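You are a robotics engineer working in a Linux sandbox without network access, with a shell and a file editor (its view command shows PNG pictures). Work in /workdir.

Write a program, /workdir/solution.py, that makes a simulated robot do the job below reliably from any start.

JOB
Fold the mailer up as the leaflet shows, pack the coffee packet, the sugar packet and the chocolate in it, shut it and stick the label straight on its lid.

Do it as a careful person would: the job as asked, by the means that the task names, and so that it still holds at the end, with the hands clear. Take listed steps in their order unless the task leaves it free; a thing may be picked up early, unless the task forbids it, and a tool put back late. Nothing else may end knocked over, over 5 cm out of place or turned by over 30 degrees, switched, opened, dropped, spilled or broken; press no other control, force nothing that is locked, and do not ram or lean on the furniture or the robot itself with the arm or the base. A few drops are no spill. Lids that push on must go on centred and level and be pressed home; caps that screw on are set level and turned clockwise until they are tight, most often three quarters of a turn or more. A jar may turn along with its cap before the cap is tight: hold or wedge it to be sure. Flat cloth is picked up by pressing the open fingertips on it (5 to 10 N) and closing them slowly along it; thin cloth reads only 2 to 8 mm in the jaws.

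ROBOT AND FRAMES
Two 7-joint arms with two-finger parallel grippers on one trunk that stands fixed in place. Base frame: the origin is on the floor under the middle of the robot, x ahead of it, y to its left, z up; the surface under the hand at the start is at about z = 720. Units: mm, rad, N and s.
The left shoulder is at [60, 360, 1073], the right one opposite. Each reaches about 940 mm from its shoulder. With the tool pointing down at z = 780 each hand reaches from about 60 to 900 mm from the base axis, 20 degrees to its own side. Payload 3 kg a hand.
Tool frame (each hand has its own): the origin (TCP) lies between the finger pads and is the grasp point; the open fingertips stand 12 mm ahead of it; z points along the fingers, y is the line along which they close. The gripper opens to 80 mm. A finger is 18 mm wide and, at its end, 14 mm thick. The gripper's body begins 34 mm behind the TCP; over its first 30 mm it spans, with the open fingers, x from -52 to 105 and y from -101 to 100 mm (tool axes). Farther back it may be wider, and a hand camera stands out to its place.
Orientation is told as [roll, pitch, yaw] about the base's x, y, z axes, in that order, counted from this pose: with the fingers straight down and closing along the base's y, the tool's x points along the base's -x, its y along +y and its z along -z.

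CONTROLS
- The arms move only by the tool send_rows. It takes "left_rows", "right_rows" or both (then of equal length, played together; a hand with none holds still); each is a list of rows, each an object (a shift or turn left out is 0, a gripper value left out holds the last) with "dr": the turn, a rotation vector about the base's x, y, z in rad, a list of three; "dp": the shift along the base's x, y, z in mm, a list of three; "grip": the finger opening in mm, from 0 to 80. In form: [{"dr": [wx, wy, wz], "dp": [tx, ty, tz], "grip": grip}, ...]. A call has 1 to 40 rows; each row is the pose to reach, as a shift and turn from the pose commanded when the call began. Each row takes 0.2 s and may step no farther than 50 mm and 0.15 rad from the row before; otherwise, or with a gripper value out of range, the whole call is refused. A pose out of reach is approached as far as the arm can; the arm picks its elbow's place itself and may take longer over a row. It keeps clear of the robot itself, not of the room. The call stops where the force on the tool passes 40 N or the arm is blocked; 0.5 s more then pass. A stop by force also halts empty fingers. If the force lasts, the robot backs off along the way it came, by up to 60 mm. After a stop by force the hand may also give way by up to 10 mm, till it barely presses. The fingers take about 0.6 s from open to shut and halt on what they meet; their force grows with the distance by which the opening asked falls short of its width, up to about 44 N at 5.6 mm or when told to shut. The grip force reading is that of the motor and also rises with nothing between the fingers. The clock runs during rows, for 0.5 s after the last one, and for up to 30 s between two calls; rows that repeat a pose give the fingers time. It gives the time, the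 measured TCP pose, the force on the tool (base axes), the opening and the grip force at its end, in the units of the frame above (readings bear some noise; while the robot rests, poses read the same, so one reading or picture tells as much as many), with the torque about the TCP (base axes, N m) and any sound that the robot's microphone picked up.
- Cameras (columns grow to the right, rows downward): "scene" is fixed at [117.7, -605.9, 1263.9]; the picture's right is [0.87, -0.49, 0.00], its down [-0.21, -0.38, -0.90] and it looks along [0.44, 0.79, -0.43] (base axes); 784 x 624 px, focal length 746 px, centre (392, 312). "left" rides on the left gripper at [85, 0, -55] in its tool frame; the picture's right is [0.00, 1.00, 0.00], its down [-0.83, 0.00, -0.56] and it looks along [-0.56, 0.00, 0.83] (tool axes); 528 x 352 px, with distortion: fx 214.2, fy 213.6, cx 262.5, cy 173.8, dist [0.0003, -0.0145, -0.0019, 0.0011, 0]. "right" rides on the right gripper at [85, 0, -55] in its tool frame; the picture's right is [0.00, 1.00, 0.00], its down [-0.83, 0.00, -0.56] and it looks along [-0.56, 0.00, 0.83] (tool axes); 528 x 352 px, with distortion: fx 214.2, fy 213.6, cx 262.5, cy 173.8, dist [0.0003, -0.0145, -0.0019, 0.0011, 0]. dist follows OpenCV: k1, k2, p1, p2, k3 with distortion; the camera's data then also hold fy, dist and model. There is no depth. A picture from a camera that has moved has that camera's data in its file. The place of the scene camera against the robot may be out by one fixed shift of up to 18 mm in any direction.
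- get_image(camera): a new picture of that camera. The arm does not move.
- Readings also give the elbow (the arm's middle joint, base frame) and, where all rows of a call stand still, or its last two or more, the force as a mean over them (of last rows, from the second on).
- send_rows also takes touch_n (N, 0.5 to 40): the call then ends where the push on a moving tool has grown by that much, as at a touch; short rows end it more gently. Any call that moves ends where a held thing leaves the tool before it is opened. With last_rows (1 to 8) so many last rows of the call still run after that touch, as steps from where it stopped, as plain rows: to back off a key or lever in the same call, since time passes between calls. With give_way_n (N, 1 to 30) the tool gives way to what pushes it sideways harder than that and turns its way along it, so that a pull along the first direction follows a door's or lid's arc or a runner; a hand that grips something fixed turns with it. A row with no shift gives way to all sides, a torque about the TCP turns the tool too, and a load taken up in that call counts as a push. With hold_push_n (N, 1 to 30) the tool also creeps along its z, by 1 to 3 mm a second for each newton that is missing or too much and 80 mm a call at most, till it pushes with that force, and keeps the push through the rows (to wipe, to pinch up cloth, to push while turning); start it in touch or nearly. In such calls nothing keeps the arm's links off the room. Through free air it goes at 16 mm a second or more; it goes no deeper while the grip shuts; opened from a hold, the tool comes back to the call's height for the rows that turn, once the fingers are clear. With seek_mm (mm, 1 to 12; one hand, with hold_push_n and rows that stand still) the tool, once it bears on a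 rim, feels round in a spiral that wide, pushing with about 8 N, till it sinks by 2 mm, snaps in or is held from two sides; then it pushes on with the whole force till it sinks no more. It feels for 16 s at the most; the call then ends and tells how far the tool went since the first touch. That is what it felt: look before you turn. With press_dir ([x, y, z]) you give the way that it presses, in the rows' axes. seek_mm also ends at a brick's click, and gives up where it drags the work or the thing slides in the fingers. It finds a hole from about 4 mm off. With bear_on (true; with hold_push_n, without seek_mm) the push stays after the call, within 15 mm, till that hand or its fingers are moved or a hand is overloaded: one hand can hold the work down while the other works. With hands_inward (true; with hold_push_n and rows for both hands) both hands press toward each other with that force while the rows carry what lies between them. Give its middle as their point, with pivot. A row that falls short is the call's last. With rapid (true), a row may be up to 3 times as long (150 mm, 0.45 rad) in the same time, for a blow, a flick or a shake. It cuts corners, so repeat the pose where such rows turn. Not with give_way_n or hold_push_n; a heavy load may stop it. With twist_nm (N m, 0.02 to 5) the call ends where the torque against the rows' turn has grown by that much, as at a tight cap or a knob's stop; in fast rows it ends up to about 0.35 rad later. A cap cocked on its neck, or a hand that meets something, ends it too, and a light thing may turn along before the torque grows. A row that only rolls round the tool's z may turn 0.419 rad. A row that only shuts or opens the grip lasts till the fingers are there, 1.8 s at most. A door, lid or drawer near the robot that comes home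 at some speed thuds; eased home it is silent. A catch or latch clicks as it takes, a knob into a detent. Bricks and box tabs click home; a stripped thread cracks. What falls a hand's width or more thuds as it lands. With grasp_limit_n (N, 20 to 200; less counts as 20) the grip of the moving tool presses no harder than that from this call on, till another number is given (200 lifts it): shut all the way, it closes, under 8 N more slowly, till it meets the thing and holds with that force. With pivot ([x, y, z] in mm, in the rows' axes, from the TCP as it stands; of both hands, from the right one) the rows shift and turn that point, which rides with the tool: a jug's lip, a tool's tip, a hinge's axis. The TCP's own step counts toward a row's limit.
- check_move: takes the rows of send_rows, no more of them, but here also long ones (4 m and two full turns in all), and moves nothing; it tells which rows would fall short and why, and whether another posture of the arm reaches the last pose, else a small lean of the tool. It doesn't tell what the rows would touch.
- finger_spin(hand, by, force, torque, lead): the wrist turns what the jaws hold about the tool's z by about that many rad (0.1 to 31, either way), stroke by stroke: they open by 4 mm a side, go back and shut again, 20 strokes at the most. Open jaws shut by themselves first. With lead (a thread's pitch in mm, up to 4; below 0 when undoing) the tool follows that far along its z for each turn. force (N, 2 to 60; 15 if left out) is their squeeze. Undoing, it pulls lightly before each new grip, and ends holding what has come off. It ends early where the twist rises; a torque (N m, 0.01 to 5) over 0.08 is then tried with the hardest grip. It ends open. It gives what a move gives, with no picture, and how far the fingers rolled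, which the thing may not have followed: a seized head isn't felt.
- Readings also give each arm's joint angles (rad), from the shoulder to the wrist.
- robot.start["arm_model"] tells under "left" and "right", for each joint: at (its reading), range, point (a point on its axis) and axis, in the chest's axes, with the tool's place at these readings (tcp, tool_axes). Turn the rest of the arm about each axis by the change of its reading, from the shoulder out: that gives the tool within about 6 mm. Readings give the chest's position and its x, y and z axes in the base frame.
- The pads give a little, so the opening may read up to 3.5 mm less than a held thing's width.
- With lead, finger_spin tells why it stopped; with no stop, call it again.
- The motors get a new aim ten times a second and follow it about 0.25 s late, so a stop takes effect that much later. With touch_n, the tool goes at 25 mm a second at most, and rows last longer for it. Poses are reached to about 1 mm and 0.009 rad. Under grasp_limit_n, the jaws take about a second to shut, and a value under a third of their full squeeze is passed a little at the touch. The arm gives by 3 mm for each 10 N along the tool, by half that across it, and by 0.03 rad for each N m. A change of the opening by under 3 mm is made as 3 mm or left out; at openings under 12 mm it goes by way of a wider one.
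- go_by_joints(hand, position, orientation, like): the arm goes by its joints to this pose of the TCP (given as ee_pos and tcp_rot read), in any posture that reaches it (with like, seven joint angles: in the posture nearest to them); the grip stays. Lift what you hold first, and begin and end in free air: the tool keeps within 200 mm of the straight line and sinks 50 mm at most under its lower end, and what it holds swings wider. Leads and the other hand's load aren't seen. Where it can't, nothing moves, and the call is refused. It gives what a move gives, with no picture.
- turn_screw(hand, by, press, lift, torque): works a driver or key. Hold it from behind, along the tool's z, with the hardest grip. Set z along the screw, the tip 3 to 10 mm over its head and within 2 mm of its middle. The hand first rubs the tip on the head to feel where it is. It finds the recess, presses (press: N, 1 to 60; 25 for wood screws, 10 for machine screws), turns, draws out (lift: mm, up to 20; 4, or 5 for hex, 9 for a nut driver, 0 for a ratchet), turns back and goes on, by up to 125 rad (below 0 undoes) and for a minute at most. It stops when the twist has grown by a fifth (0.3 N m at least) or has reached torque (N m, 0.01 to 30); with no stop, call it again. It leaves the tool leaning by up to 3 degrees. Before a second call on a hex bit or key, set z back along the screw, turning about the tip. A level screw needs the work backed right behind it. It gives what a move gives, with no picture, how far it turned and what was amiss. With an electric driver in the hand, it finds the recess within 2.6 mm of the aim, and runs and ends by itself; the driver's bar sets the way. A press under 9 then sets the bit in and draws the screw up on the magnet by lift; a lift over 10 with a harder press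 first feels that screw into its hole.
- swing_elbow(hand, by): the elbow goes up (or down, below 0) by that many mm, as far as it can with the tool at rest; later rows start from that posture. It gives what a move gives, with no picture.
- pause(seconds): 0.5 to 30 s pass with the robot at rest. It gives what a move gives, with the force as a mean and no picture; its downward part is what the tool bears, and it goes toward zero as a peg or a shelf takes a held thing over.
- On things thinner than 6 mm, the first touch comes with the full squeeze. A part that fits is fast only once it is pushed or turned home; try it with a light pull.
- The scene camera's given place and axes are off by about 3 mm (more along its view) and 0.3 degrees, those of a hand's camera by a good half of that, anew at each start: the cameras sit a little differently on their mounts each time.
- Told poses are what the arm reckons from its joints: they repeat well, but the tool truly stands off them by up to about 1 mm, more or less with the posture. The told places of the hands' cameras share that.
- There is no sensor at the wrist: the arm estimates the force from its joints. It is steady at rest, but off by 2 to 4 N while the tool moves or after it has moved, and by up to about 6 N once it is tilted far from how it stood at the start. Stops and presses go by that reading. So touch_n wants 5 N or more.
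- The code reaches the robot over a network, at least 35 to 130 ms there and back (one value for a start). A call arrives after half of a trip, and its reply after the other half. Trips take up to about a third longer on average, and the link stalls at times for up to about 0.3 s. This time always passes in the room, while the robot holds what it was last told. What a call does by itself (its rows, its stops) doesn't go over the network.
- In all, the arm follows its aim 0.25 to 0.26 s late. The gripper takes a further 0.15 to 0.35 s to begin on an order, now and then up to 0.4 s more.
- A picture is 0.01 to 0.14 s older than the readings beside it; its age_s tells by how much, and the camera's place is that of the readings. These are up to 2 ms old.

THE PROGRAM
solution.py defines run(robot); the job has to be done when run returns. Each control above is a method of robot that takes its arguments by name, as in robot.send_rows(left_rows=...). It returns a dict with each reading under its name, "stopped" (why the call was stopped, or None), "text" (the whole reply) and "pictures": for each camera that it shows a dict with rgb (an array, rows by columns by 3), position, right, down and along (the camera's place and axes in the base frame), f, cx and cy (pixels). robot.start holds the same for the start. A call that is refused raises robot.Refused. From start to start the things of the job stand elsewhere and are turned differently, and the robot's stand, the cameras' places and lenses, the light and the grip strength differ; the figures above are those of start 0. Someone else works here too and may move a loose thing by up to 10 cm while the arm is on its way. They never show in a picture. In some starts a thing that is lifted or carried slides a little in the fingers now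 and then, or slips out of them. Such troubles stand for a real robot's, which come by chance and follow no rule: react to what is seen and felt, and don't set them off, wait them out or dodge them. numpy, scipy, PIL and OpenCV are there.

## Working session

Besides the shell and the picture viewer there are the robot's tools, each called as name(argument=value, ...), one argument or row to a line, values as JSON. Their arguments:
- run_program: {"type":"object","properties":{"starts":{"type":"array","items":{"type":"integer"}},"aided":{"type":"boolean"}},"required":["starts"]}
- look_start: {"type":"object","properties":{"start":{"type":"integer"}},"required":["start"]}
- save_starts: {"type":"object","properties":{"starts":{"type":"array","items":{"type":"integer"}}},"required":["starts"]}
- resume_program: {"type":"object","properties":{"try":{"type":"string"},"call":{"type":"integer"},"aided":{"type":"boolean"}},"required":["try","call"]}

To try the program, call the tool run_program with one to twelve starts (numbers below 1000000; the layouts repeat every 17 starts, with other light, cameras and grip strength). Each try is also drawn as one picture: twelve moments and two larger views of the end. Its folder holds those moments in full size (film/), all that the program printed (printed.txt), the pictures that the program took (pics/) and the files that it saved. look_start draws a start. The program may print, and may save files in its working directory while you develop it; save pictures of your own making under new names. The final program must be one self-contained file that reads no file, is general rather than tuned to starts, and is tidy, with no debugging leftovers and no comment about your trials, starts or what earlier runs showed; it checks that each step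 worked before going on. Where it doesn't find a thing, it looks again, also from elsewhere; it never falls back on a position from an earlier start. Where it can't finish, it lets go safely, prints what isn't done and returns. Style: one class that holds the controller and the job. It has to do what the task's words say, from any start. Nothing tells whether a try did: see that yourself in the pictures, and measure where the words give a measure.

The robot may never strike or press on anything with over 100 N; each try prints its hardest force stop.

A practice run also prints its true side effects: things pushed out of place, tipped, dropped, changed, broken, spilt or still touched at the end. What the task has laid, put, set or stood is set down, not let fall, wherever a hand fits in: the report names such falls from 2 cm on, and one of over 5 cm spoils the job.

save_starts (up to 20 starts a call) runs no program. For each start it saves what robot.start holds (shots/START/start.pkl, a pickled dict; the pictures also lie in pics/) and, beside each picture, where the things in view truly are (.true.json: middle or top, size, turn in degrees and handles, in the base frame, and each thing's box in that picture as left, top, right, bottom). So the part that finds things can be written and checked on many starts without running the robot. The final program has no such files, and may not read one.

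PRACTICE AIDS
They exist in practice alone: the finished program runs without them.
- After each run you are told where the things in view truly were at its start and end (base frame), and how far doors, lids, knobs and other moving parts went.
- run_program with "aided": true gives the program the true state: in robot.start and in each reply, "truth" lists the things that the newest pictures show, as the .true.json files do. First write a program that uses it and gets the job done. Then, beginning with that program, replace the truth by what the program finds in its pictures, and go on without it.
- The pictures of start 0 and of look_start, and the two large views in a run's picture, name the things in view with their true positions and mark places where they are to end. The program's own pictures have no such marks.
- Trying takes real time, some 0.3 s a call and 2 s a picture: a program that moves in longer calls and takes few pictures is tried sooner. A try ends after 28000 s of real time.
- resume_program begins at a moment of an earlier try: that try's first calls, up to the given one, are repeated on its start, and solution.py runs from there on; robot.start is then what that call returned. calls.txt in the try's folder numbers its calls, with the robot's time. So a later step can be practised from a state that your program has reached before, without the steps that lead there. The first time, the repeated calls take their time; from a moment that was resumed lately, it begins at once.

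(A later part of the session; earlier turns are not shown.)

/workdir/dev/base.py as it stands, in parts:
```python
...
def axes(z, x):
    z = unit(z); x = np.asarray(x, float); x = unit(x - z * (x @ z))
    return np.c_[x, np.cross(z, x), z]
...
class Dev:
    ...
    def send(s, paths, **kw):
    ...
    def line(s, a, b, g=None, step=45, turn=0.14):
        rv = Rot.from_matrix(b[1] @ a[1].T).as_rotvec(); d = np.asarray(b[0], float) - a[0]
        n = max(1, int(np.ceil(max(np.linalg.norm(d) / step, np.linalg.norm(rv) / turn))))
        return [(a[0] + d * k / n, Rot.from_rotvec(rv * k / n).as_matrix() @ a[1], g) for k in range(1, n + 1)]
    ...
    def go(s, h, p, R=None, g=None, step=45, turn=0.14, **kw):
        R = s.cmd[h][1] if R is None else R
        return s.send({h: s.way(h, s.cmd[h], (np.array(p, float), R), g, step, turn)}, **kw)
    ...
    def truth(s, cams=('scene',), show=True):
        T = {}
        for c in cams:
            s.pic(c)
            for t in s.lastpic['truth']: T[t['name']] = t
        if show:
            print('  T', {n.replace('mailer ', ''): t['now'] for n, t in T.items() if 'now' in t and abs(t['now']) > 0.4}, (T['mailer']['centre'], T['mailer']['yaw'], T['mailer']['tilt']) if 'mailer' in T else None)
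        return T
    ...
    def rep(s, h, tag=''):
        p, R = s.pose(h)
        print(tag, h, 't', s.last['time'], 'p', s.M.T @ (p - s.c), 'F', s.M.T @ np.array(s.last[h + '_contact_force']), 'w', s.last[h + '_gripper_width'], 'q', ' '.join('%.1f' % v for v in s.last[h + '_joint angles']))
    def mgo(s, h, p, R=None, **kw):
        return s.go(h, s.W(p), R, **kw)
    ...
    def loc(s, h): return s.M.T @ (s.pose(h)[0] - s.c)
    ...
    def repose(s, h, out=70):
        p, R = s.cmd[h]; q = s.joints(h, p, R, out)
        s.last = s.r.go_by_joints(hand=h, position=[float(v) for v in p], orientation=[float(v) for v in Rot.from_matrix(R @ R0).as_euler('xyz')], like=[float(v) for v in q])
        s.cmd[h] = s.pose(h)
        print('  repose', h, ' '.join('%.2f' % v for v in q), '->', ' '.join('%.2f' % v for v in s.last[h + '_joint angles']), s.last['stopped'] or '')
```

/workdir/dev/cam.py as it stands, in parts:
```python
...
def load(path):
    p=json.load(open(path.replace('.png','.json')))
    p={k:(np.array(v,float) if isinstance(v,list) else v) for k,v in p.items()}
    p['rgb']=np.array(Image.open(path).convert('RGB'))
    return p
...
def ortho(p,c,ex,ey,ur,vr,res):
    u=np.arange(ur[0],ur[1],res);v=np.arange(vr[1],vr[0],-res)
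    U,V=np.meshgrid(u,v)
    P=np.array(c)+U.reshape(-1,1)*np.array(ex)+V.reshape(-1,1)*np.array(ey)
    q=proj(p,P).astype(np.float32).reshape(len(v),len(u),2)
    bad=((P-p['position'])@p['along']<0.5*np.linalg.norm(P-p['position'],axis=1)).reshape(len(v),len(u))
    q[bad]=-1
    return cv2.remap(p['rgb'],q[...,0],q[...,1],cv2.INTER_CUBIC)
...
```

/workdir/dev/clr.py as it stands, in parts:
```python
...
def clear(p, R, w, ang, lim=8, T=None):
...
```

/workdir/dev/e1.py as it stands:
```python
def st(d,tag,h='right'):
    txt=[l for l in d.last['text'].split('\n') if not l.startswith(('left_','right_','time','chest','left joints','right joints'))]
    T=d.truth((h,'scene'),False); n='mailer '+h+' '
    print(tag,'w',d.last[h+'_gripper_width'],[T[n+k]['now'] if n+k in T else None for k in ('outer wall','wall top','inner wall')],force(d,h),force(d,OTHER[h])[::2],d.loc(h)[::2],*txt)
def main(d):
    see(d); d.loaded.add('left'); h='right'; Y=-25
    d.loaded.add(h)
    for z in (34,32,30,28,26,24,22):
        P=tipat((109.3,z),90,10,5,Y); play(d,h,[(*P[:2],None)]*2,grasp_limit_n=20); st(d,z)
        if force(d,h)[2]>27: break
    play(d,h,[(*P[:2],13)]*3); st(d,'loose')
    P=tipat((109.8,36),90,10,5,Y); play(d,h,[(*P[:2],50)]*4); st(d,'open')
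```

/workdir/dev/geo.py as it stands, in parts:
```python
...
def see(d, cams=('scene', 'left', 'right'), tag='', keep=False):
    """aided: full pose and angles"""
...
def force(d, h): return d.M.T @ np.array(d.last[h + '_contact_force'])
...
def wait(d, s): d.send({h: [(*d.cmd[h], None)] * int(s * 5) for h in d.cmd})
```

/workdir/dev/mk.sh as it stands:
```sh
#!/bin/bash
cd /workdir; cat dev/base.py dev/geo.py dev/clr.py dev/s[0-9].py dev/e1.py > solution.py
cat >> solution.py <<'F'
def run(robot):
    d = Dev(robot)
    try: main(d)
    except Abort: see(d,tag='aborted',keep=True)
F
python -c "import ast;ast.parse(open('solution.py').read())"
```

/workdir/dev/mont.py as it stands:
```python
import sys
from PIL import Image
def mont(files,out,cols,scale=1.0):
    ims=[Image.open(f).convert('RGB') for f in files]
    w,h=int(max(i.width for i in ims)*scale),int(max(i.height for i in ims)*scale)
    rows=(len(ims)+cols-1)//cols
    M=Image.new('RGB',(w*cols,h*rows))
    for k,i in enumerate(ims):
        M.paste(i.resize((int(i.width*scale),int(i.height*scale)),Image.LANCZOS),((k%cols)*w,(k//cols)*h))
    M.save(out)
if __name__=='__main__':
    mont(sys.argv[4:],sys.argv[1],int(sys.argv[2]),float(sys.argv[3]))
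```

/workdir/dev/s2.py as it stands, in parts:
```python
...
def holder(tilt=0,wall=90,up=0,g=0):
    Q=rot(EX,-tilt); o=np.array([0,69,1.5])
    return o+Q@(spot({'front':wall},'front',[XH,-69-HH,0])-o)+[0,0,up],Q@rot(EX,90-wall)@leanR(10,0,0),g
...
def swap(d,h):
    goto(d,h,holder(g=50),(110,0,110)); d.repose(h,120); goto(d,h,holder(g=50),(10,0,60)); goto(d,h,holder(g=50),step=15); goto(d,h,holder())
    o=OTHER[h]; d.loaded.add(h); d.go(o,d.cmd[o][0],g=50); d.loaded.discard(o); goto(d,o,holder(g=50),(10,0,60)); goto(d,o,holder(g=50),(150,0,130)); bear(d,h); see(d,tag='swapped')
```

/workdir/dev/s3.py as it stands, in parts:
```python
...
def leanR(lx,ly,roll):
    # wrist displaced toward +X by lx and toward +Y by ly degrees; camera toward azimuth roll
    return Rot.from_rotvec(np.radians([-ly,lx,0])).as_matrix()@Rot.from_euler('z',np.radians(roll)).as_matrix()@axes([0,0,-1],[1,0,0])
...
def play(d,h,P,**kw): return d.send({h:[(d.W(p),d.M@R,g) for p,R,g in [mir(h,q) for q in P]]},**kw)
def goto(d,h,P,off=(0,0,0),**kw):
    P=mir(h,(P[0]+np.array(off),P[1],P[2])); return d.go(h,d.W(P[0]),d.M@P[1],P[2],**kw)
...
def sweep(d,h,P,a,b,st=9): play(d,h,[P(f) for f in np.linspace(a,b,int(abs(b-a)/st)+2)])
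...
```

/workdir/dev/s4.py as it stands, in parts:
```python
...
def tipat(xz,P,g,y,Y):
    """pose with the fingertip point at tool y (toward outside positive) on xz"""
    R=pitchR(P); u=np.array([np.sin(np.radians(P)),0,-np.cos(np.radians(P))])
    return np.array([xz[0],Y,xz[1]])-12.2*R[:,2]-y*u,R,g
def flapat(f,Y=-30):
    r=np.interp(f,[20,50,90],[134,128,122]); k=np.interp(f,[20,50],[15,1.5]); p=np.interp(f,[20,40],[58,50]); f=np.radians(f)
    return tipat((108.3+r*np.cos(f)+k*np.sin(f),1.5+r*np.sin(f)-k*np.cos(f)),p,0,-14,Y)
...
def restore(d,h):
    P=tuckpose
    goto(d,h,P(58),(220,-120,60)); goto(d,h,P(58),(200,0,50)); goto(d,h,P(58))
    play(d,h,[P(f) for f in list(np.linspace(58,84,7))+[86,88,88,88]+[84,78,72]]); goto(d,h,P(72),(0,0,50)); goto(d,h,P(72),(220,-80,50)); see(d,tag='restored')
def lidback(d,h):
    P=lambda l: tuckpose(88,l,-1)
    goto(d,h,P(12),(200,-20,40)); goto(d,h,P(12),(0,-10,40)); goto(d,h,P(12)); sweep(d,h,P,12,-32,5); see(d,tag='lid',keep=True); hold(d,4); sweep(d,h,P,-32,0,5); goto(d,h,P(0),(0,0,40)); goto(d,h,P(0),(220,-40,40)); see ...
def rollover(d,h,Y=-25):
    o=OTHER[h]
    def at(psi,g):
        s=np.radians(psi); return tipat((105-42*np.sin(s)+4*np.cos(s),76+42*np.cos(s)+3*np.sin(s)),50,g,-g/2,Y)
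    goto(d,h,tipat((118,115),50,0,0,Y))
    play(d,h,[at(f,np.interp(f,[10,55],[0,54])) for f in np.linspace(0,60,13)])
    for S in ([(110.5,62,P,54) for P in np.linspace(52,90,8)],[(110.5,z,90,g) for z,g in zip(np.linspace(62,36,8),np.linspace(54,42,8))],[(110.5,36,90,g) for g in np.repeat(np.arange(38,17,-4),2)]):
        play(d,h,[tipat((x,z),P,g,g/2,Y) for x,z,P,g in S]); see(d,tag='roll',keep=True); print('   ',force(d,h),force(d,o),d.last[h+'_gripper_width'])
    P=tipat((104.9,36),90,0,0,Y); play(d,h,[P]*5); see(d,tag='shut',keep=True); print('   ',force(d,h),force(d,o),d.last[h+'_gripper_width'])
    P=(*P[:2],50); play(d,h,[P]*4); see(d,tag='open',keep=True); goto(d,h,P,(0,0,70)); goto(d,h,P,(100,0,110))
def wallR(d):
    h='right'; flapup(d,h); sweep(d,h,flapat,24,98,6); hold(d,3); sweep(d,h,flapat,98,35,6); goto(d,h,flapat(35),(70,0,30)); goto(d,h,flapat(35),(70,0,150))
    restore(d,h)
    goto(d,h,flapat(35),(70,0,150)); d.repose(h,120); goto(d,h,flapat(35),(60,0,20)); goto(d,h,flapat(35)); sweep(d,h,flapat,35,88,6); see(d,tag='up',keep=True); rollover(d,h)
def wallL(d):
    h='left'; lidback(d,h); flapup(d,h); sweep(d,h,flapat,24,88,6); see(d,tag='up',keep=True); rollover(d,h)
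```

```bash
cd /workdir; python - <<'E'
s=open('dev/s4.py').read()
i=s.index("    for S in ([(110.5,62"); j=s.index("def wallR")
s=s[:i]+'''    for S in ([(110.5,62,P,54) for P in np.linspace(52,90,8)],[(110.5,z,90,g) for z,g in zip(np.linspace(62,36,8),np.linspace(54,42,8))]):
        play(d,h,[tipat((x,z),P,g,g/2,Y) for x,z,P,g in S])
    st(d,'roll',h); d.loaded.add(h)
    for k in range(3):
        play(d,h,[tipat((110,36),P,28,14,Y) for P in (92,94,96)])
        P=tipat((109.5,36),96,18,9,Y); play(d,h,[(*P[:2],0)]*5); st(d,'shut',h)
        for p in (90,84,80):
            g=max(10,d.last[h+'_gripper_width']-2); P=tipat((109.5,36),p,g,g/2,Y); play(d,h,[(*P[:2],0)]*2)
            if d.last[h+'_gripper_width']<12: break
        st(d,p,h)
        if d.last[h+'_gripper_width']<12: break
        play(d,h,[(*P[:2],28)]*3)
    for z in (36,33,30,28,26,24):
        P=tipat((109.3,z),90,10,5,Y); play(d,h,[(*P[:2],None)]*2,grasp_limit_n=20)
        if 'click' in d.last['text'] or force(d,h)[2]>27: break
    st(d,z,h)
    P=tipat((109.3,35),90,10,5,Y); play(d,h,[(*P[:2],None)]*2); st(d,'relief',h)
    play(d,h,[(*P[:2],50)]*4,grasp_limit_n=200); st(d,'open',h); d.loaded.discard(h); P=(*P[:2],50); goto(d,h,P,(0,0,70)); goto(d,h,P,(100,0,110)); see(d,tag='wall')
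def st(d,tag,h='right'):
    T=d.truth((h,'scene'),False); n='mailer '+h+' '
    print(tag,'w',d.last[h+'_gripper_width'],[T[n+k]['now'] if n+k in T else None for k in ('outer wall','wall top','inner wall')],force(d,h),force(d,OTHER[h])[::2],d.loc(h)[::2])
'''+s[j:]
s=s.replace("h='left'; lidback(d,h); flapup","h='left'; flapup")
open('dev/s4.py','w').write(s)
open('dev/e1.py','w').write('''def main(d):
    see(d); d.loaded.add('left'); h='right'
    restore(d,h)
    goto(d,h,flapat(35),(70,0,150)); d.repose(h,120); goto(d,h,flapat(35),(60,0,20)); goto(d,h,flapat(35)); sweep(d,h,flapat,35,88,6); see(d,tag='up',keep=True); rollover(d,h)
    swap(d,'right'); wallL(d)
''')
E
dev/mk.sh
```

```text
(no output)
```

resume_program(
  try="059_start7",
  call=269,
  aided=true,
)

```text
start 7: the program ran to its end; ended at 470 s after 109 calls; force stops 0; side effects: parcel front is still touched; picture: runs/065_start7/film.png
truly, at the start (base frame, mm): mailer middle [485.0, -36.0, 721.0], turned -91.0 degrees; coffee packet middle [521.0, 327.0, 738.0], turned -94.0 degrees; mailer inside top [489.0, -36.0, 723.0], turned -91.0 degrees; sugar packet middle [608.0, 315.0, 737.0], turned -99.0 degrees; chocolate middle [695.0, 304.0, 736.0], turned -95.0 degrees; label middle [667.0, -465.0, 795.0], turned -89.0 degrees; order board middle [615.0, 315.0, 735.0], turned -97.0 degrees; mailer right outer wall middle [482.0, -181.0, 721.0], turned to 0.0 degrees (shut 90.0, open 0.0); mailer left inner wall middle [490.0, 188.0, 721.0], turned to 0.0 degrees (shut 90.0, open 0.0); mailer right wall top middle [481.0, -221.0, 721.0], turned to 0.0 degrees (shut 90.0, open 0.0); mailer right back ear middle [587.0, -175.0, 721.0], turned to 0.0 degrees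 (shut 90.0, open 0.0); mailer left wall top middle [490.0, 149.0, 721.0], turned to 0.0 degrees (shut 90.0, open 0.0); mailer right inner wall middle [480.0, -260.0, 721.0], turned to 0.0 degrees (shut 90.0, open 0.0); mailer right front ear middle [378.0, -170.0, 721.0], turned to -0.0 degrees (shut 90.0, open 0.0); mailer back wall middle [591.0, -38.0, 721.0], turned to -0.0 degrees (shut 90.0, open 0.0); mailer left outer wall middle [489.0, 109.0, 721.0], turned to 0.0 degrees (shut 90.0, open 0.0)
truly, at the end (base frame, mm): mailer middle [450.0, -31.0, 722.0], turned -90.0 degrees; coffee packet middle [521.0, 327.0, 738.0], turned -94.0 degrees; mailer inside top [454.0, -31.0, 723.0], turned -90.0 degrees; sugar packet middle [608.0, 315.0, 737.0], turned -99.0 degrees; chocolate middle [695.0, 304.0, 736.0], turned -95.0 degrees; label middle [667.0, -465.0, 795.0], turned -89.0 degrees; mailer right inner wall middle [451.0, -132.0, 760.0], turned to 99.2 degrees (shut 90.0, open 0.0); mailer front wall middle [381.0, -31.0, 758.0], turned to 90.0 degrees (shut 90.0, open 0.0); mailer right wall top middle [451.0, -136.0, 795.0], turned to 80.2 degrees (shut 90.0, open 0.0); mailer right outer wall middle [451.0, -139.0, 758.0], turned to 89.7 degrees (shut 90.0, open 0.0); mailer right back ear middle [489.0, -136.0, 757.0], turned to 89.6 degrees (shut 90.0, open 0.0); mailer left wall top middle [450.0, 74.0, 795.0], turned to 80.1 degrees (shut 90.0, open 0.0); mailer left lid wing middle [543.0, 84.0, 863.0], turned to -51.4 degrees (shut 90.0, open 0.0); mailer left outer wall middle [450.0, 78.0, 758.0], turned to 89.7 degrees (shut 90.0, open 0.0); mailer left front ear middle [412.0, 74.0, 757.0], turned to 89.6 degrees (shut 90.0, open 0.0);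 mailer left inner wall middle [450.0, 71.0, 760.0], turned to 99.3 degrees (shut 90.0, open 0.0)
truly, parts that move: mailer right outer wall turns from 90 (shut) to 0 (open) degrees: 0 at the start, 0 to 90.4 on the way, 89.7 at the end; mailer left inner wall turns from 90 (shut) to 0 (open) degrees: 0 at the start, 0 to 109.9 on the way, 99.3 at the end; mailer right wall top turns from 90 (shut) to 0 (open) degrees: 0 at the start, 0 to 99.7 on the way, 80.2 at the end; mailer right back ear turns from 90 (shut) to 0 (open) degrees: 0 at the start, 0 to 90.4 on the way, 89.6 at the end; mailer left wall top turns from 90 (shut) to 0 (open) degrees: 0 at the start, 0 to 99.5 on the way, 80.1 at the end; mailer right inner wall turns from 90 (shut) to 0 (open) degrees: 0 at the start, 0 to 106.5 on the way, 99.2 at the end; mailer right front ear turns from 90 (shut) to 0 (open) degrees: -0 at the start, -0 to 90.1 on the way, 89.6 at the end; mailer back wall turns from 90 (shut) to 0 (open) degrees: -0 at the start, -0 to 89.1 on the way, 89.1 at the end
R=89 outerR=46 topR=7 innerR=3 fearL=85 bearL=91
restored t376 [449.2 -30.8 720.1] [  0.3  -0.2 -88.7] front=89 back=88 fearR=86 bearR=89 outerR=46 topR~7 innerR~3 fearL=85 bearL=91 wingR=-52
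  repose right 0.83 -0.44 -1.06 2.75 0.39 0.78 -0.49 -> 0.82 -0.42 -1.04 2.75 0.42 0.79 -0.52 
up t387 [449.  -31.2 720.3] [  0.3   0.  -89. ] front=89 back=88 fearR=89 bearR=89 outerR=83 topR=8 innerR=4 fearL=85 bearL=91 wingR=-52
roll w 43.4 [90.3, 99.7, 39.1] [-2.9 -2.   1.9] [-3.4 18.6] [89.5 48.4]
shut w 15.6 [90.4, 71.1, 102.1] [9.8 1.3 0.8] [-4.7 19.7] [102.1  47.6]
90 w 9.4 [90.3, 73.6, 106.5] [6.7 1.9 0.2] [-5.6 19.1] [104.7  47.8]
SOUND heard: click, click
28 w 9.4 [90.3, 80.1, 100.2] [ 4.2 -1.2 21.8] [-5.  16.4] [104.8  46.8]
relief w 9.4 [90.2, 80.1, 100.2] [3.1 3.3 2.1] [-5.2 17. ] [104.9  46.8]
open w 49.4 [89.7, 80.1, 99.2] [ 1.2  0.4 -0.2] [-3.9 16.4] [104.5  46.5]
wall t410 [449.  -31.  720.3] [  0.3  -0.  -89.4] front=89 back=88 fearR=90 bearR=90 outerR=90 topR=80 innerR=99 fearL=85 bearL=91 wingR=-52
  repose right -1.80 0.41 1.98 2.90 -0.50 0.42 -0.90 -> -1.78 0.42 1.95 2.89 -0.55 0.42 -0.88 
bear right [ 1.9 -4.4 16.9] [ 74.7 -68.3  55. ] 1
swapped t432 [449.2 -30.6 720.1] [  0.4   0.2 -89.3] front=90 back=88 fearR=90 bearR=90 outerR=90 topR=80 innerR=99 fearL=85 bearL=90 wingR=-52
tilted t434 [457.5 -29.6 755.1] [-30.    0.2 -89.5] front=90 back=88 fearR=90 bearR~90 outerR=90 topR=80 innerR=99 fearL=85 bearL=90 wingR=-52
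bear right [ 0.2 -3.3 15.8] [ 74.  -68.4  55.9] 1
under t443 [451.2 -30.8 719.9] [  0.3   0.2 -90.2] front=90 back=88 fearR~90 bearR~90 outerR=90 topR=80 innerR=99 fearL=85 bearL=90 outerL=10 innerL=5 wingR=-52 topL=6
up t446 [451.8 -31.4 720.3] [  0.3   0.  -90.4] front=90 back=88 fearR~90 bearR=90 outerR=90 topR=80 innerR=99 fearL=89 bearL=90 outerL=81 innerL=8 wingR~-52 topL=12 wingL=-51
roll w 41.8 [90.0, 99.0, 41.5] [-0.2  2.1  1.2] [ 2.6 14.7] [-89.5  47.9]
shut w 19.4 [90.3, 80.8, 86.5] [-3.9  1.1  2.5] [ 0.2 14.5] [-100.7   47.8]
90 w 9.1 [90.3, 70.2, 109.8] [-9.5  0.6  4.7] [ 1.9 13.6] [-104.5   48.4]
SOUND heard: click, click
26 w 9.6 [90.3, 79.9, 100.3] [-4.8 -4.8 25.6] [ 3.2 13.9] [-104.3   47. ]
relief w 9.6 [90.0, 80.1, 100.2] [0.8 1.8 0.8] [ 3.2 14.6] [-104.6   47. ]
open w 49.4 [89.7, 80.1, 99.3] [0.5 1.5 0.9] [ 2.6 14.6] [-104.6   47.1]
wall t470 [450.2 -30.8 720.3] [  0.3  -0.  -89.6] front=90 back=89 fearR~90 bearR=90 outerR=90 topR=80 innerR=99 fearL=90 bearL=90 outerL=90 innerL=99 wingR~-52 topL=80 wingL=-51
```

```bash
cd /workdir; tail -3 runs/065_start7/calls.txt; ls runs/065_start7/pics | tail -8; ls runs/065_start7/film; cat runs/065_start7/pics/$(ls runs/065_start7/pics | grep scene.json | tail -1) | head -c 600
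```

```text
376 469.6 s get_image
377 469.7 s get_image
378 469.8 s get_image
414_scene.json
414_scene.png
417_scene.json
417_scene.png
418_left.json
418_left.png
419_right.json
419_right.png
00_364s.png
01_376s.png
02_396s.png
03_401s.png
04_406s.png
05_411s.png
06_434s.png
07_446s.png
08_457s.png
09_464s.png
10_467s.png
11_470s.png
{"position": [210.4, -865.8, 1271.5], "right": [0.8978, -0.4405, 0.0], "down": [-0.1925, -0.3924, -0.8994], "along": [0.3962, 0.8075, -0.4371], "f": 747.1, "cx": 392.0, "cy": 312.0, "age_s": 0.013}
```

View /workdir/runs/065_start7/film.png

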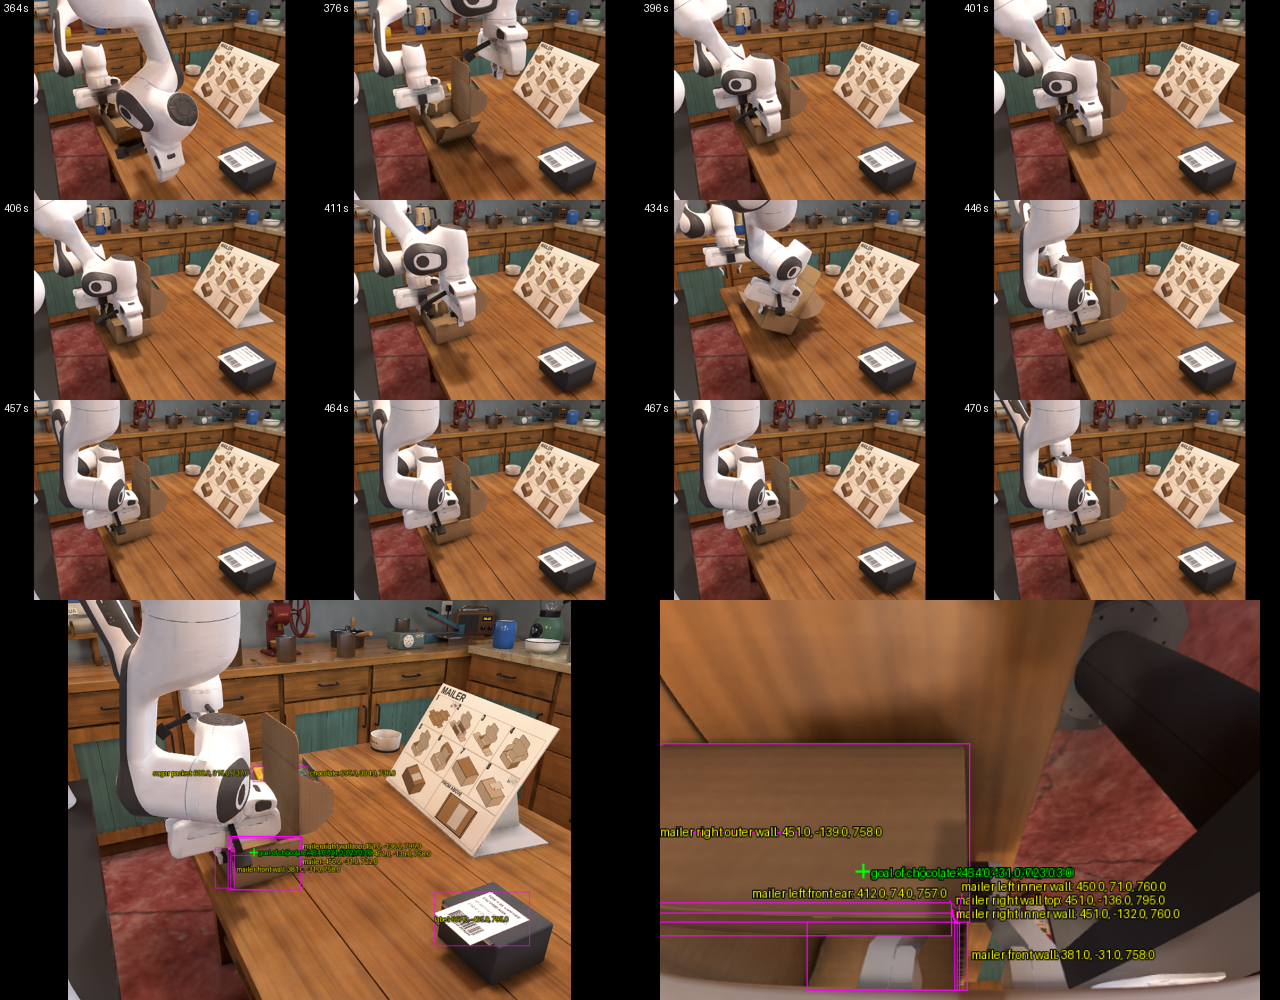

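```bash
cd /workdir; python - <<'E'
exec(open('dev/cam.py').read())
for s in (7,0,3):
    T=truth(s)
    for k in ('coffee packet','chocolate','order board','label','mailer inside'):
        if k in T: print(s,{a:b for a,b in T[k].items() if a not in('box',)})
E
ls shots/7/pics; python dev/mont.py view/a.png 3 0.8 shots/{7,0,3,5,9,12}/pics/000_left.png
```

```text
7 {'name': 'coffee packet', 'centre': [521.0, 327.0, 738.0], 'size': [110.0, 52.0, 20.0], 'yaw': -94.0, 'tilt': 0, 'foot_top_z': [728.0, 748.0]}
7 {'name': 'chocolate', 'centre': [695.0, 304.0, 736.0], 'size': [100.0, 45.0, 17.0], 'yaw': -95.0, 'tilt': 0, 'foot_top_z': [728.0, 745.0]}
7 {'name': 'order board', 'centre': [615.0, 315.0, 735.0], 'size': [150.0, 270.0, 30.0], 'yaw': -97.0, 'tilt': 0, 'foot_top_z': [720.0, 750.0]}
7 {'name': 'label', 'centre': [667.0, -465.0, 795.0], 'size': [76.0, 114.0, 0.0], 'yaw': -89.0, 'tilt': 0, 'foot_top_z': [794.0, 796.0]}
7 {'name': 'mailer inside', 'top': [489.0, -36.0, 723.0], 'size': [172.0, 111.0], 'yaw': -91.0}
0 {'name': 'coffee packet', 'centre': [476.0, 484.0, 738.0], 'size': [110.0, 52.0, 20.0], 'yaw': -85.0, 'tilt': 0, 'foot_top_z': [728.0, 748.0]}
0 {'name': 'chocolate', 'centre': [652.0, 490.0, 736.0], 'size': [100.0, 45.0, 17.0], 'yaw': -86.0, 'tilt': 0, 'foot_top_z': [728.0, 745.0]}
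0 {'name': 'order board', 'centre': [571.0, 487.0, 735.0], 'size': [150.0, 270.0, 30.0], 'yaw': -88.0, 'tilt': 0, 'foot_top_z': [720.0, 750.0]}
0 {'name': 'label', 'centre': [600.0, -202.0, 795.0], 'size': [76.0, 114.0, 0.0], 'yaw': -71.0, 'tilt': 0, 'foot_top_z': [794.0, 796.0]}
0 {'name': 'mailer inside', 'top': [462.0, 111.0, 723.0], 'size': [172.0, 111.0], 'yaw': -54.0}
3 {'name': 'coffee packet', 'centre': [598.0, 493.0, 738.0], 'size': [110.0, 52.0, 20.0], 'yaw': -110.0, 'tilt': 0, 'foot_top_z': [728.0, 748.0]}
3 {'name': 'chocolate', 'centre': [760.0, 423.0, 736.0], 'size': [100.0, 45.0, 17.0], 'yaw': -111.0, 'tilt': 0, 'foot_top_z': [728.0, 745.0]}
3 {'name': 'order board', 'centre': [685.0, 455.0, 735.0], 'size': [150.0, 270.0, 30.0], 'yaw': -113.0, 'tilt': 0, 'foot_top_z': [720.0, 750.0]}
3 {'name': 'label', 'centre': [613.0, -309.0, 795.0], 'size': [76.0, 114.0, 0.0], 'yaw': -116.0, 'tilt': 0, 'foot_top_z': [794.0, 796.0]}
3 {'name': 'mailer inside', 'top': [488.0, 25.0, 723.0], 'size': [172.0, 111.0], 'yaw': -103.0}
000_left.json
000_left.png
000_left.true.json
000_right.json
000_right.png
000_right.true.json
000_scene.json
000_scene.png
000_scene.true.json
```

View /workdir/view/a.png

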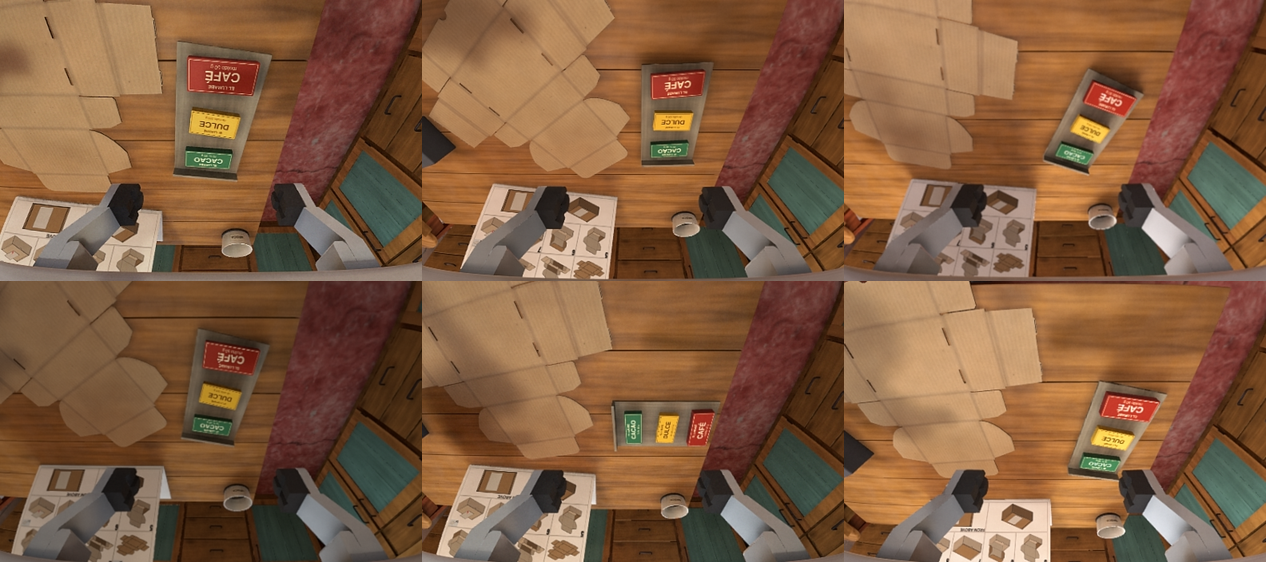

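```bash
cd /workdir; cat > dev/s5.py <<'E'
PACK=[('chocolate',(100,45,17),-58,15),('sugar packet',(90,48,18),58,-15),('coffee packet',(110,52,20),0,0)]
def pack(d):
    h='left'
    for name,(L,Wd,H),X,lean in PACK:
        d.go(h,[500,330,960],axes([0,0,-1],[-1,0,0]),80)
        t=d.truth(('left','scene'),False)[name]; c=np.array(t['centre'],float); a=np.radians(t['yaw']); x=np.array([np.cos(a),np.sin(a),0])
        if x@[-1,0.3,0]<0: x=-x
        R=axes([0,0,-1],x); depth=9; p=np.array([c[0],c[1],728+H-depth+12.2])+8*x
        d.go(h,p+[0,0,70],R,Wd+22); f0=force(d,h); d.go(h,p,step=20); d.send({h:[(p,R,0)]*3},grasp_limit_n=20)
        print(name,'w',d.last[h+'_gripper_width'],d.last[h+'_gripper_force'])
        d.go(h,p+[0,0,110]); print('  f',force(d,h)-f0)
        R=leanR(lean,0,-90); low=12.2+H-depth; s=np.sin(np.radians(abs(lean))); k=np.cos(np.radians(lean))
        z=45 if lean==0 else 3+low*k+Wd/2*s+5
        P=np.array([X+low*np.sin(np.radians(lean)),-4,z])
        print(' ',P,clear(P,R,Wd+6,d.ang,5))
        d.mgo(h,P+[0,-8,90],d.M@R); d.mgo(h,P+[0,0,20]); d.mgo(h,P,step=5); d.rep(h)
        d.go(h,d.cmd[h][0],g=Wd+5); wait(d,0.6); d.mgo(h,P+[0,-8,100])
        t=d.truth(('left',),False).get(name); print('  in',t and (d.M.T@(np.array(t['centre'])-d.c),t['yaw']-d.yaw,t['tilt']))
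    see(d,tag='packed')
E
cat > dev/e1.py <<'E'
def main(d):
    see(d); h='right'
    d.go(h,d.cmd[h][0],g=50); goto(d,h,holder(g=50),(10,0,60)); goto(d,h,holder(g=50),(220,0,150))
    pack(d)
E
dev/mk.sh
```

```text
(no output)
```

resume_program(
  try="065_start7",
  call=378,
  aided=true,
)

```text
start 7: the program ran to its end; ended at 484 s after 15 calls; force stops 1, the hardest at 42 N; side effects: parcel board is still touched; picture: runs/066_start7/film.png
truly, at the start (base frame, mm): mailer middle [485.0, -36.0, 721.0], turned -91.0 degrees; coffee packet middle [521.0, 327.0, 738.0], turned -94.0 degrees; mailer inside top [489.0, -36.0, 723.0], turned -91.0 degrees; sugar packet middle [608.0, 315.0, 737.0], turned -99.0 degrees; chocolate middle [695.0, 304.0, 736.0], turned -95.0 degrees; label middle [667.0, -465.0, 795.0], turned -89.0 degrees; order board middle [615.0, 315.0, 735.0], turned -97.0 degrees; mailer right outer wall middle [482.0, -181.0, 721.0], turned to 0.0 degrees (shut 90.0, open 0.0); mailer left inner wall middle [490.0, 188.0, 721.0], turned to 0.0 degrees (shut 90.0, open 0.0); mailer right wall top middle [481.0, -221.0, 721.0], turned to 0.0 degrees (shut 90.0, open 0.0); mailer right back ear middle [587.0, -175.0, 721.0], turned to 0.0 degrees (shut 90.0, open 0.0); mailer left wall top middle [490.0, 149.0, 721.0], turned to 0.0 degrees (shut 90.0, open 0.0); mailer right inner wall middle [480.0, -260.0, 721.0], turned to 0.0 degrees (shut 90.0, open 0.0); mailer right front ear middle [378.0, -170.0, 721.0], turned to -0.0 degrees (shut 90.0, open 0.0); mailer back wall middle [591.0, -38.0, 721.0], turned to -0.0 degrees (shut 90.0, open 0.0); mailer left outer wall middle [489.0, 109.0, 721.0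], turned to 0.0 degrees (shut 90.0, open 0.0)
truly, at the end (base frame, mm): mailer middle [450.0, -31.0, 721.0], turned -90.0 degrees; coffee packet middle [522.0, 328.0, 738.0], turned -94.0 degrees; sugar packet middle [609.0, 316.0, 737.0], turned -99.0 degrees; chocolate middle [696.0, 305.0, 736.0], turned -95.0 degrees; label middle [667.0, -465.0, 795.0], turned -89.0 degrees; order board middle [616.0, 315.0, 735.0], turned -98.0 degrees; mailer right wall top middle [451.0, -136.0, 795.0], turned to 80.2 degrees (shut 90.0, open 0.0); mailer right lid wing middle [543.0, -144.0, 863.0], turned to -51.9 degrees (shut 90.0, open 0.0); mailer right outer wall middle [451.0, -139.0, 758.0], turned to 89.7 degrees (shut 90.0, open 0.0); mailer lid middle [521.0, -30.0, 862.0], turned to 0.1 degrees (shut 90.0, open 0.0); mailer front wall middle [381.0, -31.0, 758.0], turned to 90.0 degrees (shut 90.0, open 0.0); mailer left wall top middle [450.0, 74.0, 795.0], turned to 80.3 degrees (shut 90.0, open 0.0); mailer left inner wall middle [450.0, 71.0, 760.0], turned to 99.0 degrees (shut 90.0, open 0.0); mailer back wall middle [520.0, -31.0, 758.0], turned to 89.2 degrees (shut 90.0, open 0.0); white collecting cup middle [1065.0, 395.0, 745.0], turned -90.0 degrees; mailer left front ear middle [412.0, 74.0, 757.0], turned to 89.6 degrees (shut 90.0, open 0.0)
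truly, parts that move: mailer right outer wall turns from 90 (shut) to 0 (open) degrees: 0 at the start, 0 to 90.4 on the way, 89.7 at the end; mailer left inner wall turns from 90 (shut) to 0 (open) degrees: 0 at the start, 0 to 108.4 on the way, 99 at the end; mailer right wall top turns from 90 (shut) to 0 (open) degrees: 0 at the start, 0 to 99.7 on the way, 80.2 at the end; mailer right back ear turns from 90 (shut) to 0 (open) degrees: 0 at the start, 0 to 90.4 on the way, 89.6 at the end; mailer left wall top turns from 90 (shut) to 0 (open) degrees: 0 at the start, 0 to 80.3 on the way, 80.3 at the end; mailer right inner wall turns from 90 (shut) to 0 (open) degrees: 0 at the start, 0 to 106.5 on the way, 99.2 at the end; mailer right front ear turns from 90 (shut) to 0 (open) degrees: -0 at the start, -0 to 90.1 on the way, 89.6 at the end; mailer back wall turns from 90 (shut) to 0 (open) degrees: -0 at the start, -0 to 89.2 on the way, 89.2 at the end
 t470 [450.8 -31.  720.3] [  0.3   0.  -89.8] front=90 back=89 fearR=90 bearR=90 outerR=90 topR=80 innerR=99 fearL=90 bearL=90 wingL=-51 outerL=90 topL=80 innerL=99
STOP stopped in row 3 (left hand): the force on the tool passed its limit at 42 N (the readings are from after the stop); the commanded pose is now the measured one
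aborted t484 [450.2 -31.  719.5] [  0.    0.  -89.7] front=90 back=89 fearR~90 bearR~90 outerR=90 topR=80 innerR=99 fearL=90 bearL=90 wingL=-51 outerL=90 topL=80 innerL=99 wingR=-52
```

```bash
cd /workdir; python - <<'E'
exec(open('dev/cam.py').read())
import glob
f=sorted(glob.glob('runs/066_start7/pics/*_left.png'))
print(f)
p=load(f[-2]); a=np.radians(-97); ex=np.array([np.cos(a),np.sin(a),0]); ey=np.array([-np.sin(a),np.cos(a),0])
ims=[ortho(p,[615,315,z],ey,-ex,(-160,160),(-90,90),0.5) for z in (748,728)]
for im in ims:
    for u in range(-150,151,10): cv2.line(im,((u+160)*2,0),((u+160)*2,12 if u%50 else 30),(0,255,255))
Image.fromarray(np.hstack([np.vstack(ims),cv2.resize(load(f[-1])['rgb'],(720,480))[:,:].repeat(1,0).tolist() and np.vstack([cv2.resize(load(f[-1])['rgb'],(540,360)),cv2.resize(load(f[-2])['rgb'],(540,360))])])).save('view/a.png')
E
```

```text
['runs/066_start7/pics/426_left.png', 'runs/066_start7/pics/432_left.png', 'runs/066_start7/pics/438_left.png']
```

View /workdir/view/a.png

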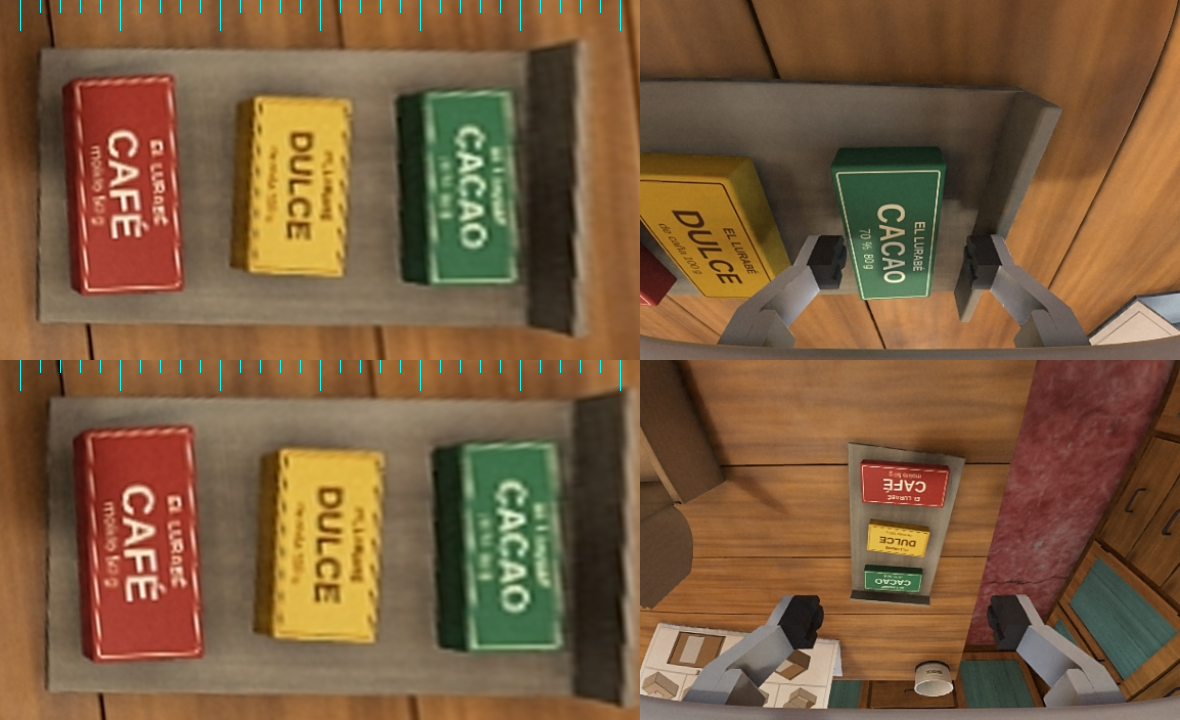

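```bash
cd /workdir; sed -i 's/d.go(h,p+\[0,0,70\],R,Wd+22); f0=force(d,h); d.go(h,p,step=20);/d.go(h,p+[0,0,70],R,Wd+10); f0=force(d,h); d.go(h,p+[0,0,22]); d.go(h,p,step=5,touch_n=8);/' dev/s5.py; dev/mk.sh
```

```text
(no output)
```

resume_program(
  try="065_start7",
  call=378,
  aided=true,
)

```text
start 7: the program ran to its end; ended at 490 s after 19 calls; force stops 1, the hardest at 71 N; side effects: parcel left roll is still touched; parcel cacao is still touched; picture: runs/067_start7/film.png
truly, at the start (base frame, mm): mailer middle [485.0, -36.0, 721.0], turned -91.0 degrees; coffee packet middle [521.0, 327.0, 738.0], turned -94.0 degrees; mailer inside top [489.0, -36.0, 723.0], turned -91.0 degrees; sugar packet middle [608.0, 315.0, 737.0], turned -99.0 degrees; chocolate middle [695.0, 304.0, 736.0], turned -95.0 degrees; label middle [667.0, -465.0, 795.0], turned -89.0 degrees; order board middle [615.0, 315.0, 735.0], turned -97.0 degrees; mailer right outer wall middle [482.0, -181.0, 721.0], turned to 0.0 degrees (shut 90.0, open 0.0); mailer left inner wall middle [490.0, 188.0, 721.0], turned to 0.0 degrees (shut 90.0, open 0.0); mailer right wall top middle [481.0, -221.0, 721.0], turned to 0.0 degrees (shut 90.0, open 0.0); mailer right back ear middle [587.0, -175.0, 721.0], turned to 0.0 degrees (shut 90.0, open 0.0); mailer left wall top middle [490.0, 149.0, 721.0], turned to 0.0 degrees (shut 90.0, open 0.0); mailer right inner wall middle [480.0, -260.0, 721.0], turned to 0.0 degrees (shut 90.0, open 0.0); mailer right front ear middle [378.0, -170.0, 721.0], turned to -0.0 degrees (shut 90.0, open 0.0); mailer back wall middle [591.0, -38.0, 721.0], turned to -0.0 degrees (shut 90.0, open 0.0); mailer left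 outer wall middle [489.0, 109.0, 721.0], turned to 0.0 degrees (shut 90.0, open 0.0)
truly, at the end (base frame, mm): mailer middle [430.0, -107.0, 721.0], turned -90.0 degrees; coffee packet middle [521.0, 327.0, 738.0], turned -94.0 degrees; mailer inside top [434.0, -107.0, 723.0], turned -90.0 degrees; sugar packet middle [608.0, 315.0, 737.0], turned -99.0 degrees; chocolate middle [451.0, 25.0, 805.0], turned 0.0 degrees; label middle [667.0, -465.0, 795.0], turned -89.0 degrees; mailer left wall top middle [431.0, -2.0, 795.0], turned to 88.9 degrees (shut 90.0, open 0.0); mailer left outer wall middle [431.0, 1.0, 758.0], turned to 89.6 degrees (shut 90.0, open 0.0); mailer left inner wall middle [431.0, -6.0, 759.0], turned to 90.5 degrees (shut 90.0, open 0.0); mailer left front ear middle [393.0, -2.0, 757.0], turned to 89.6 degrees (shut 90.0, open 0.0); mailer left lid wing middle [521.0, 5.0, 863.0], turned to -54.7 degrees (shut 90.0, open 0.0); mailer lid middle [498.0, -108.0, 862.0], turned to 0.1 degrees (shut 90.0, open 0.0); mailer back wall middle [499.0, -108.0, 758.0], turned to 90.4 degrees (shut 90.0, open 0.0); mailer front wall middle [361.0, -107.0, 758.0], turned to 90.0 degrees (shut 90.0, open 0.0); mailer right wall top middle [429.0, -212.0, 795.0], turned to 80.3 degrees (shut 90.0, open 0.0); mailer right lid wing middle [519.0, -222.0, 863.0], turned to -51.9 degrees (shut 90.0, open 0.0)
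truly, parts that move: mailer right outer wall turns from 90 (shut) to 0 (open) degrees: 0 at the start, 0 to 89.7 on the way, 89.7 at the end; mailer left inner wall turns from 90 (shut) to 0 (open) degrees: 0 at the start, 0 to 99 on the way, 90.5 at the end; mailer right wall top turns from 90 (shut) to 0 (open) degrees: 0 at the start, 0 to 80.3 on the way, 80.3 at the end; mailer right back ear turns from 90 (shut) to 0 (open) degrees: 0 at the start, 0 to 89.6 on the way, 89.6 at the end; mailer left wall top turns from 90 (shut) to 0 (open) degrees: 0 at the start, 0 to 88.9 on the way, 88.9 at the end; mailer right inner wall turns from 90 (shut) to 0 (open) degrees: 0 at the start, 0 to 99.2 on the way, 99.2 at the end; mailer right front ear turns from 90 (shut) to 0 (open) degrees: -0 at the start, -0 to -0 on the way, -0 at the end; mailer back wall turns from 90 (shut) to 0 (open) degrees: -0 at the start, -0 to 90.4 on the way, 90.4 at the end
 t470 [450.7 -30.9 720.4] [  0.4   0.  -89.8] front=90 bearR=90 outerR=90 topR=80 innerR=99 fearL=90 wingL=-51 outerL=90 topL=80 innerL=99
chocolate w 44.6 18.0
  f [-2.   3.4 -0.4]
  [-52.8  -4.   33.3] body/topL:4.8 body/innerL:4.8
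STOP stopped in row 2 (left hand): the force on the tool passed its limit at 71 N (the readings are from after the stop); the commanded pose is now the measured one
aborted t490 [ 430.  -107.4  719.5] [  0.    0.  -90.5] front=90 bearR~90 outerR~90 topR=80 innerR~99 fearL=90 wingL=-55 outerL=90 topL=89 innerL=90 back=90 wingR=-52 bearL=90
```

```bash
cd /workdir; python - <<'E'
s=open('dev/s5.py').read()
s=s.replace("d.mgo(h,P+[0,-8,90],d.M@R); d.mgo(h,P+[0,0,20]); d.mgo(h,P,step=5); d.rep(h)","d.mgo(h,[-310,-20,140],d.M@R); d.mgo(h,[P[0],-12,125]); d.mgo(h,P+[0,0,65]); d.mgo(h,P,step=5,touch_n=8); d.rep(h)")
s=s.replace("d.mgo(h,P+[0,-8,100])\n","d.mgo(h,[P[0],-12,125])\n")
s=s.replace("t['tilt']))\n","t['tilt'])); d.mgo(h,[-310,-20,170])\n")
open('dev/s5.py','w').write(s)
E
dev/mk.sh
```

```text
(no output)
```

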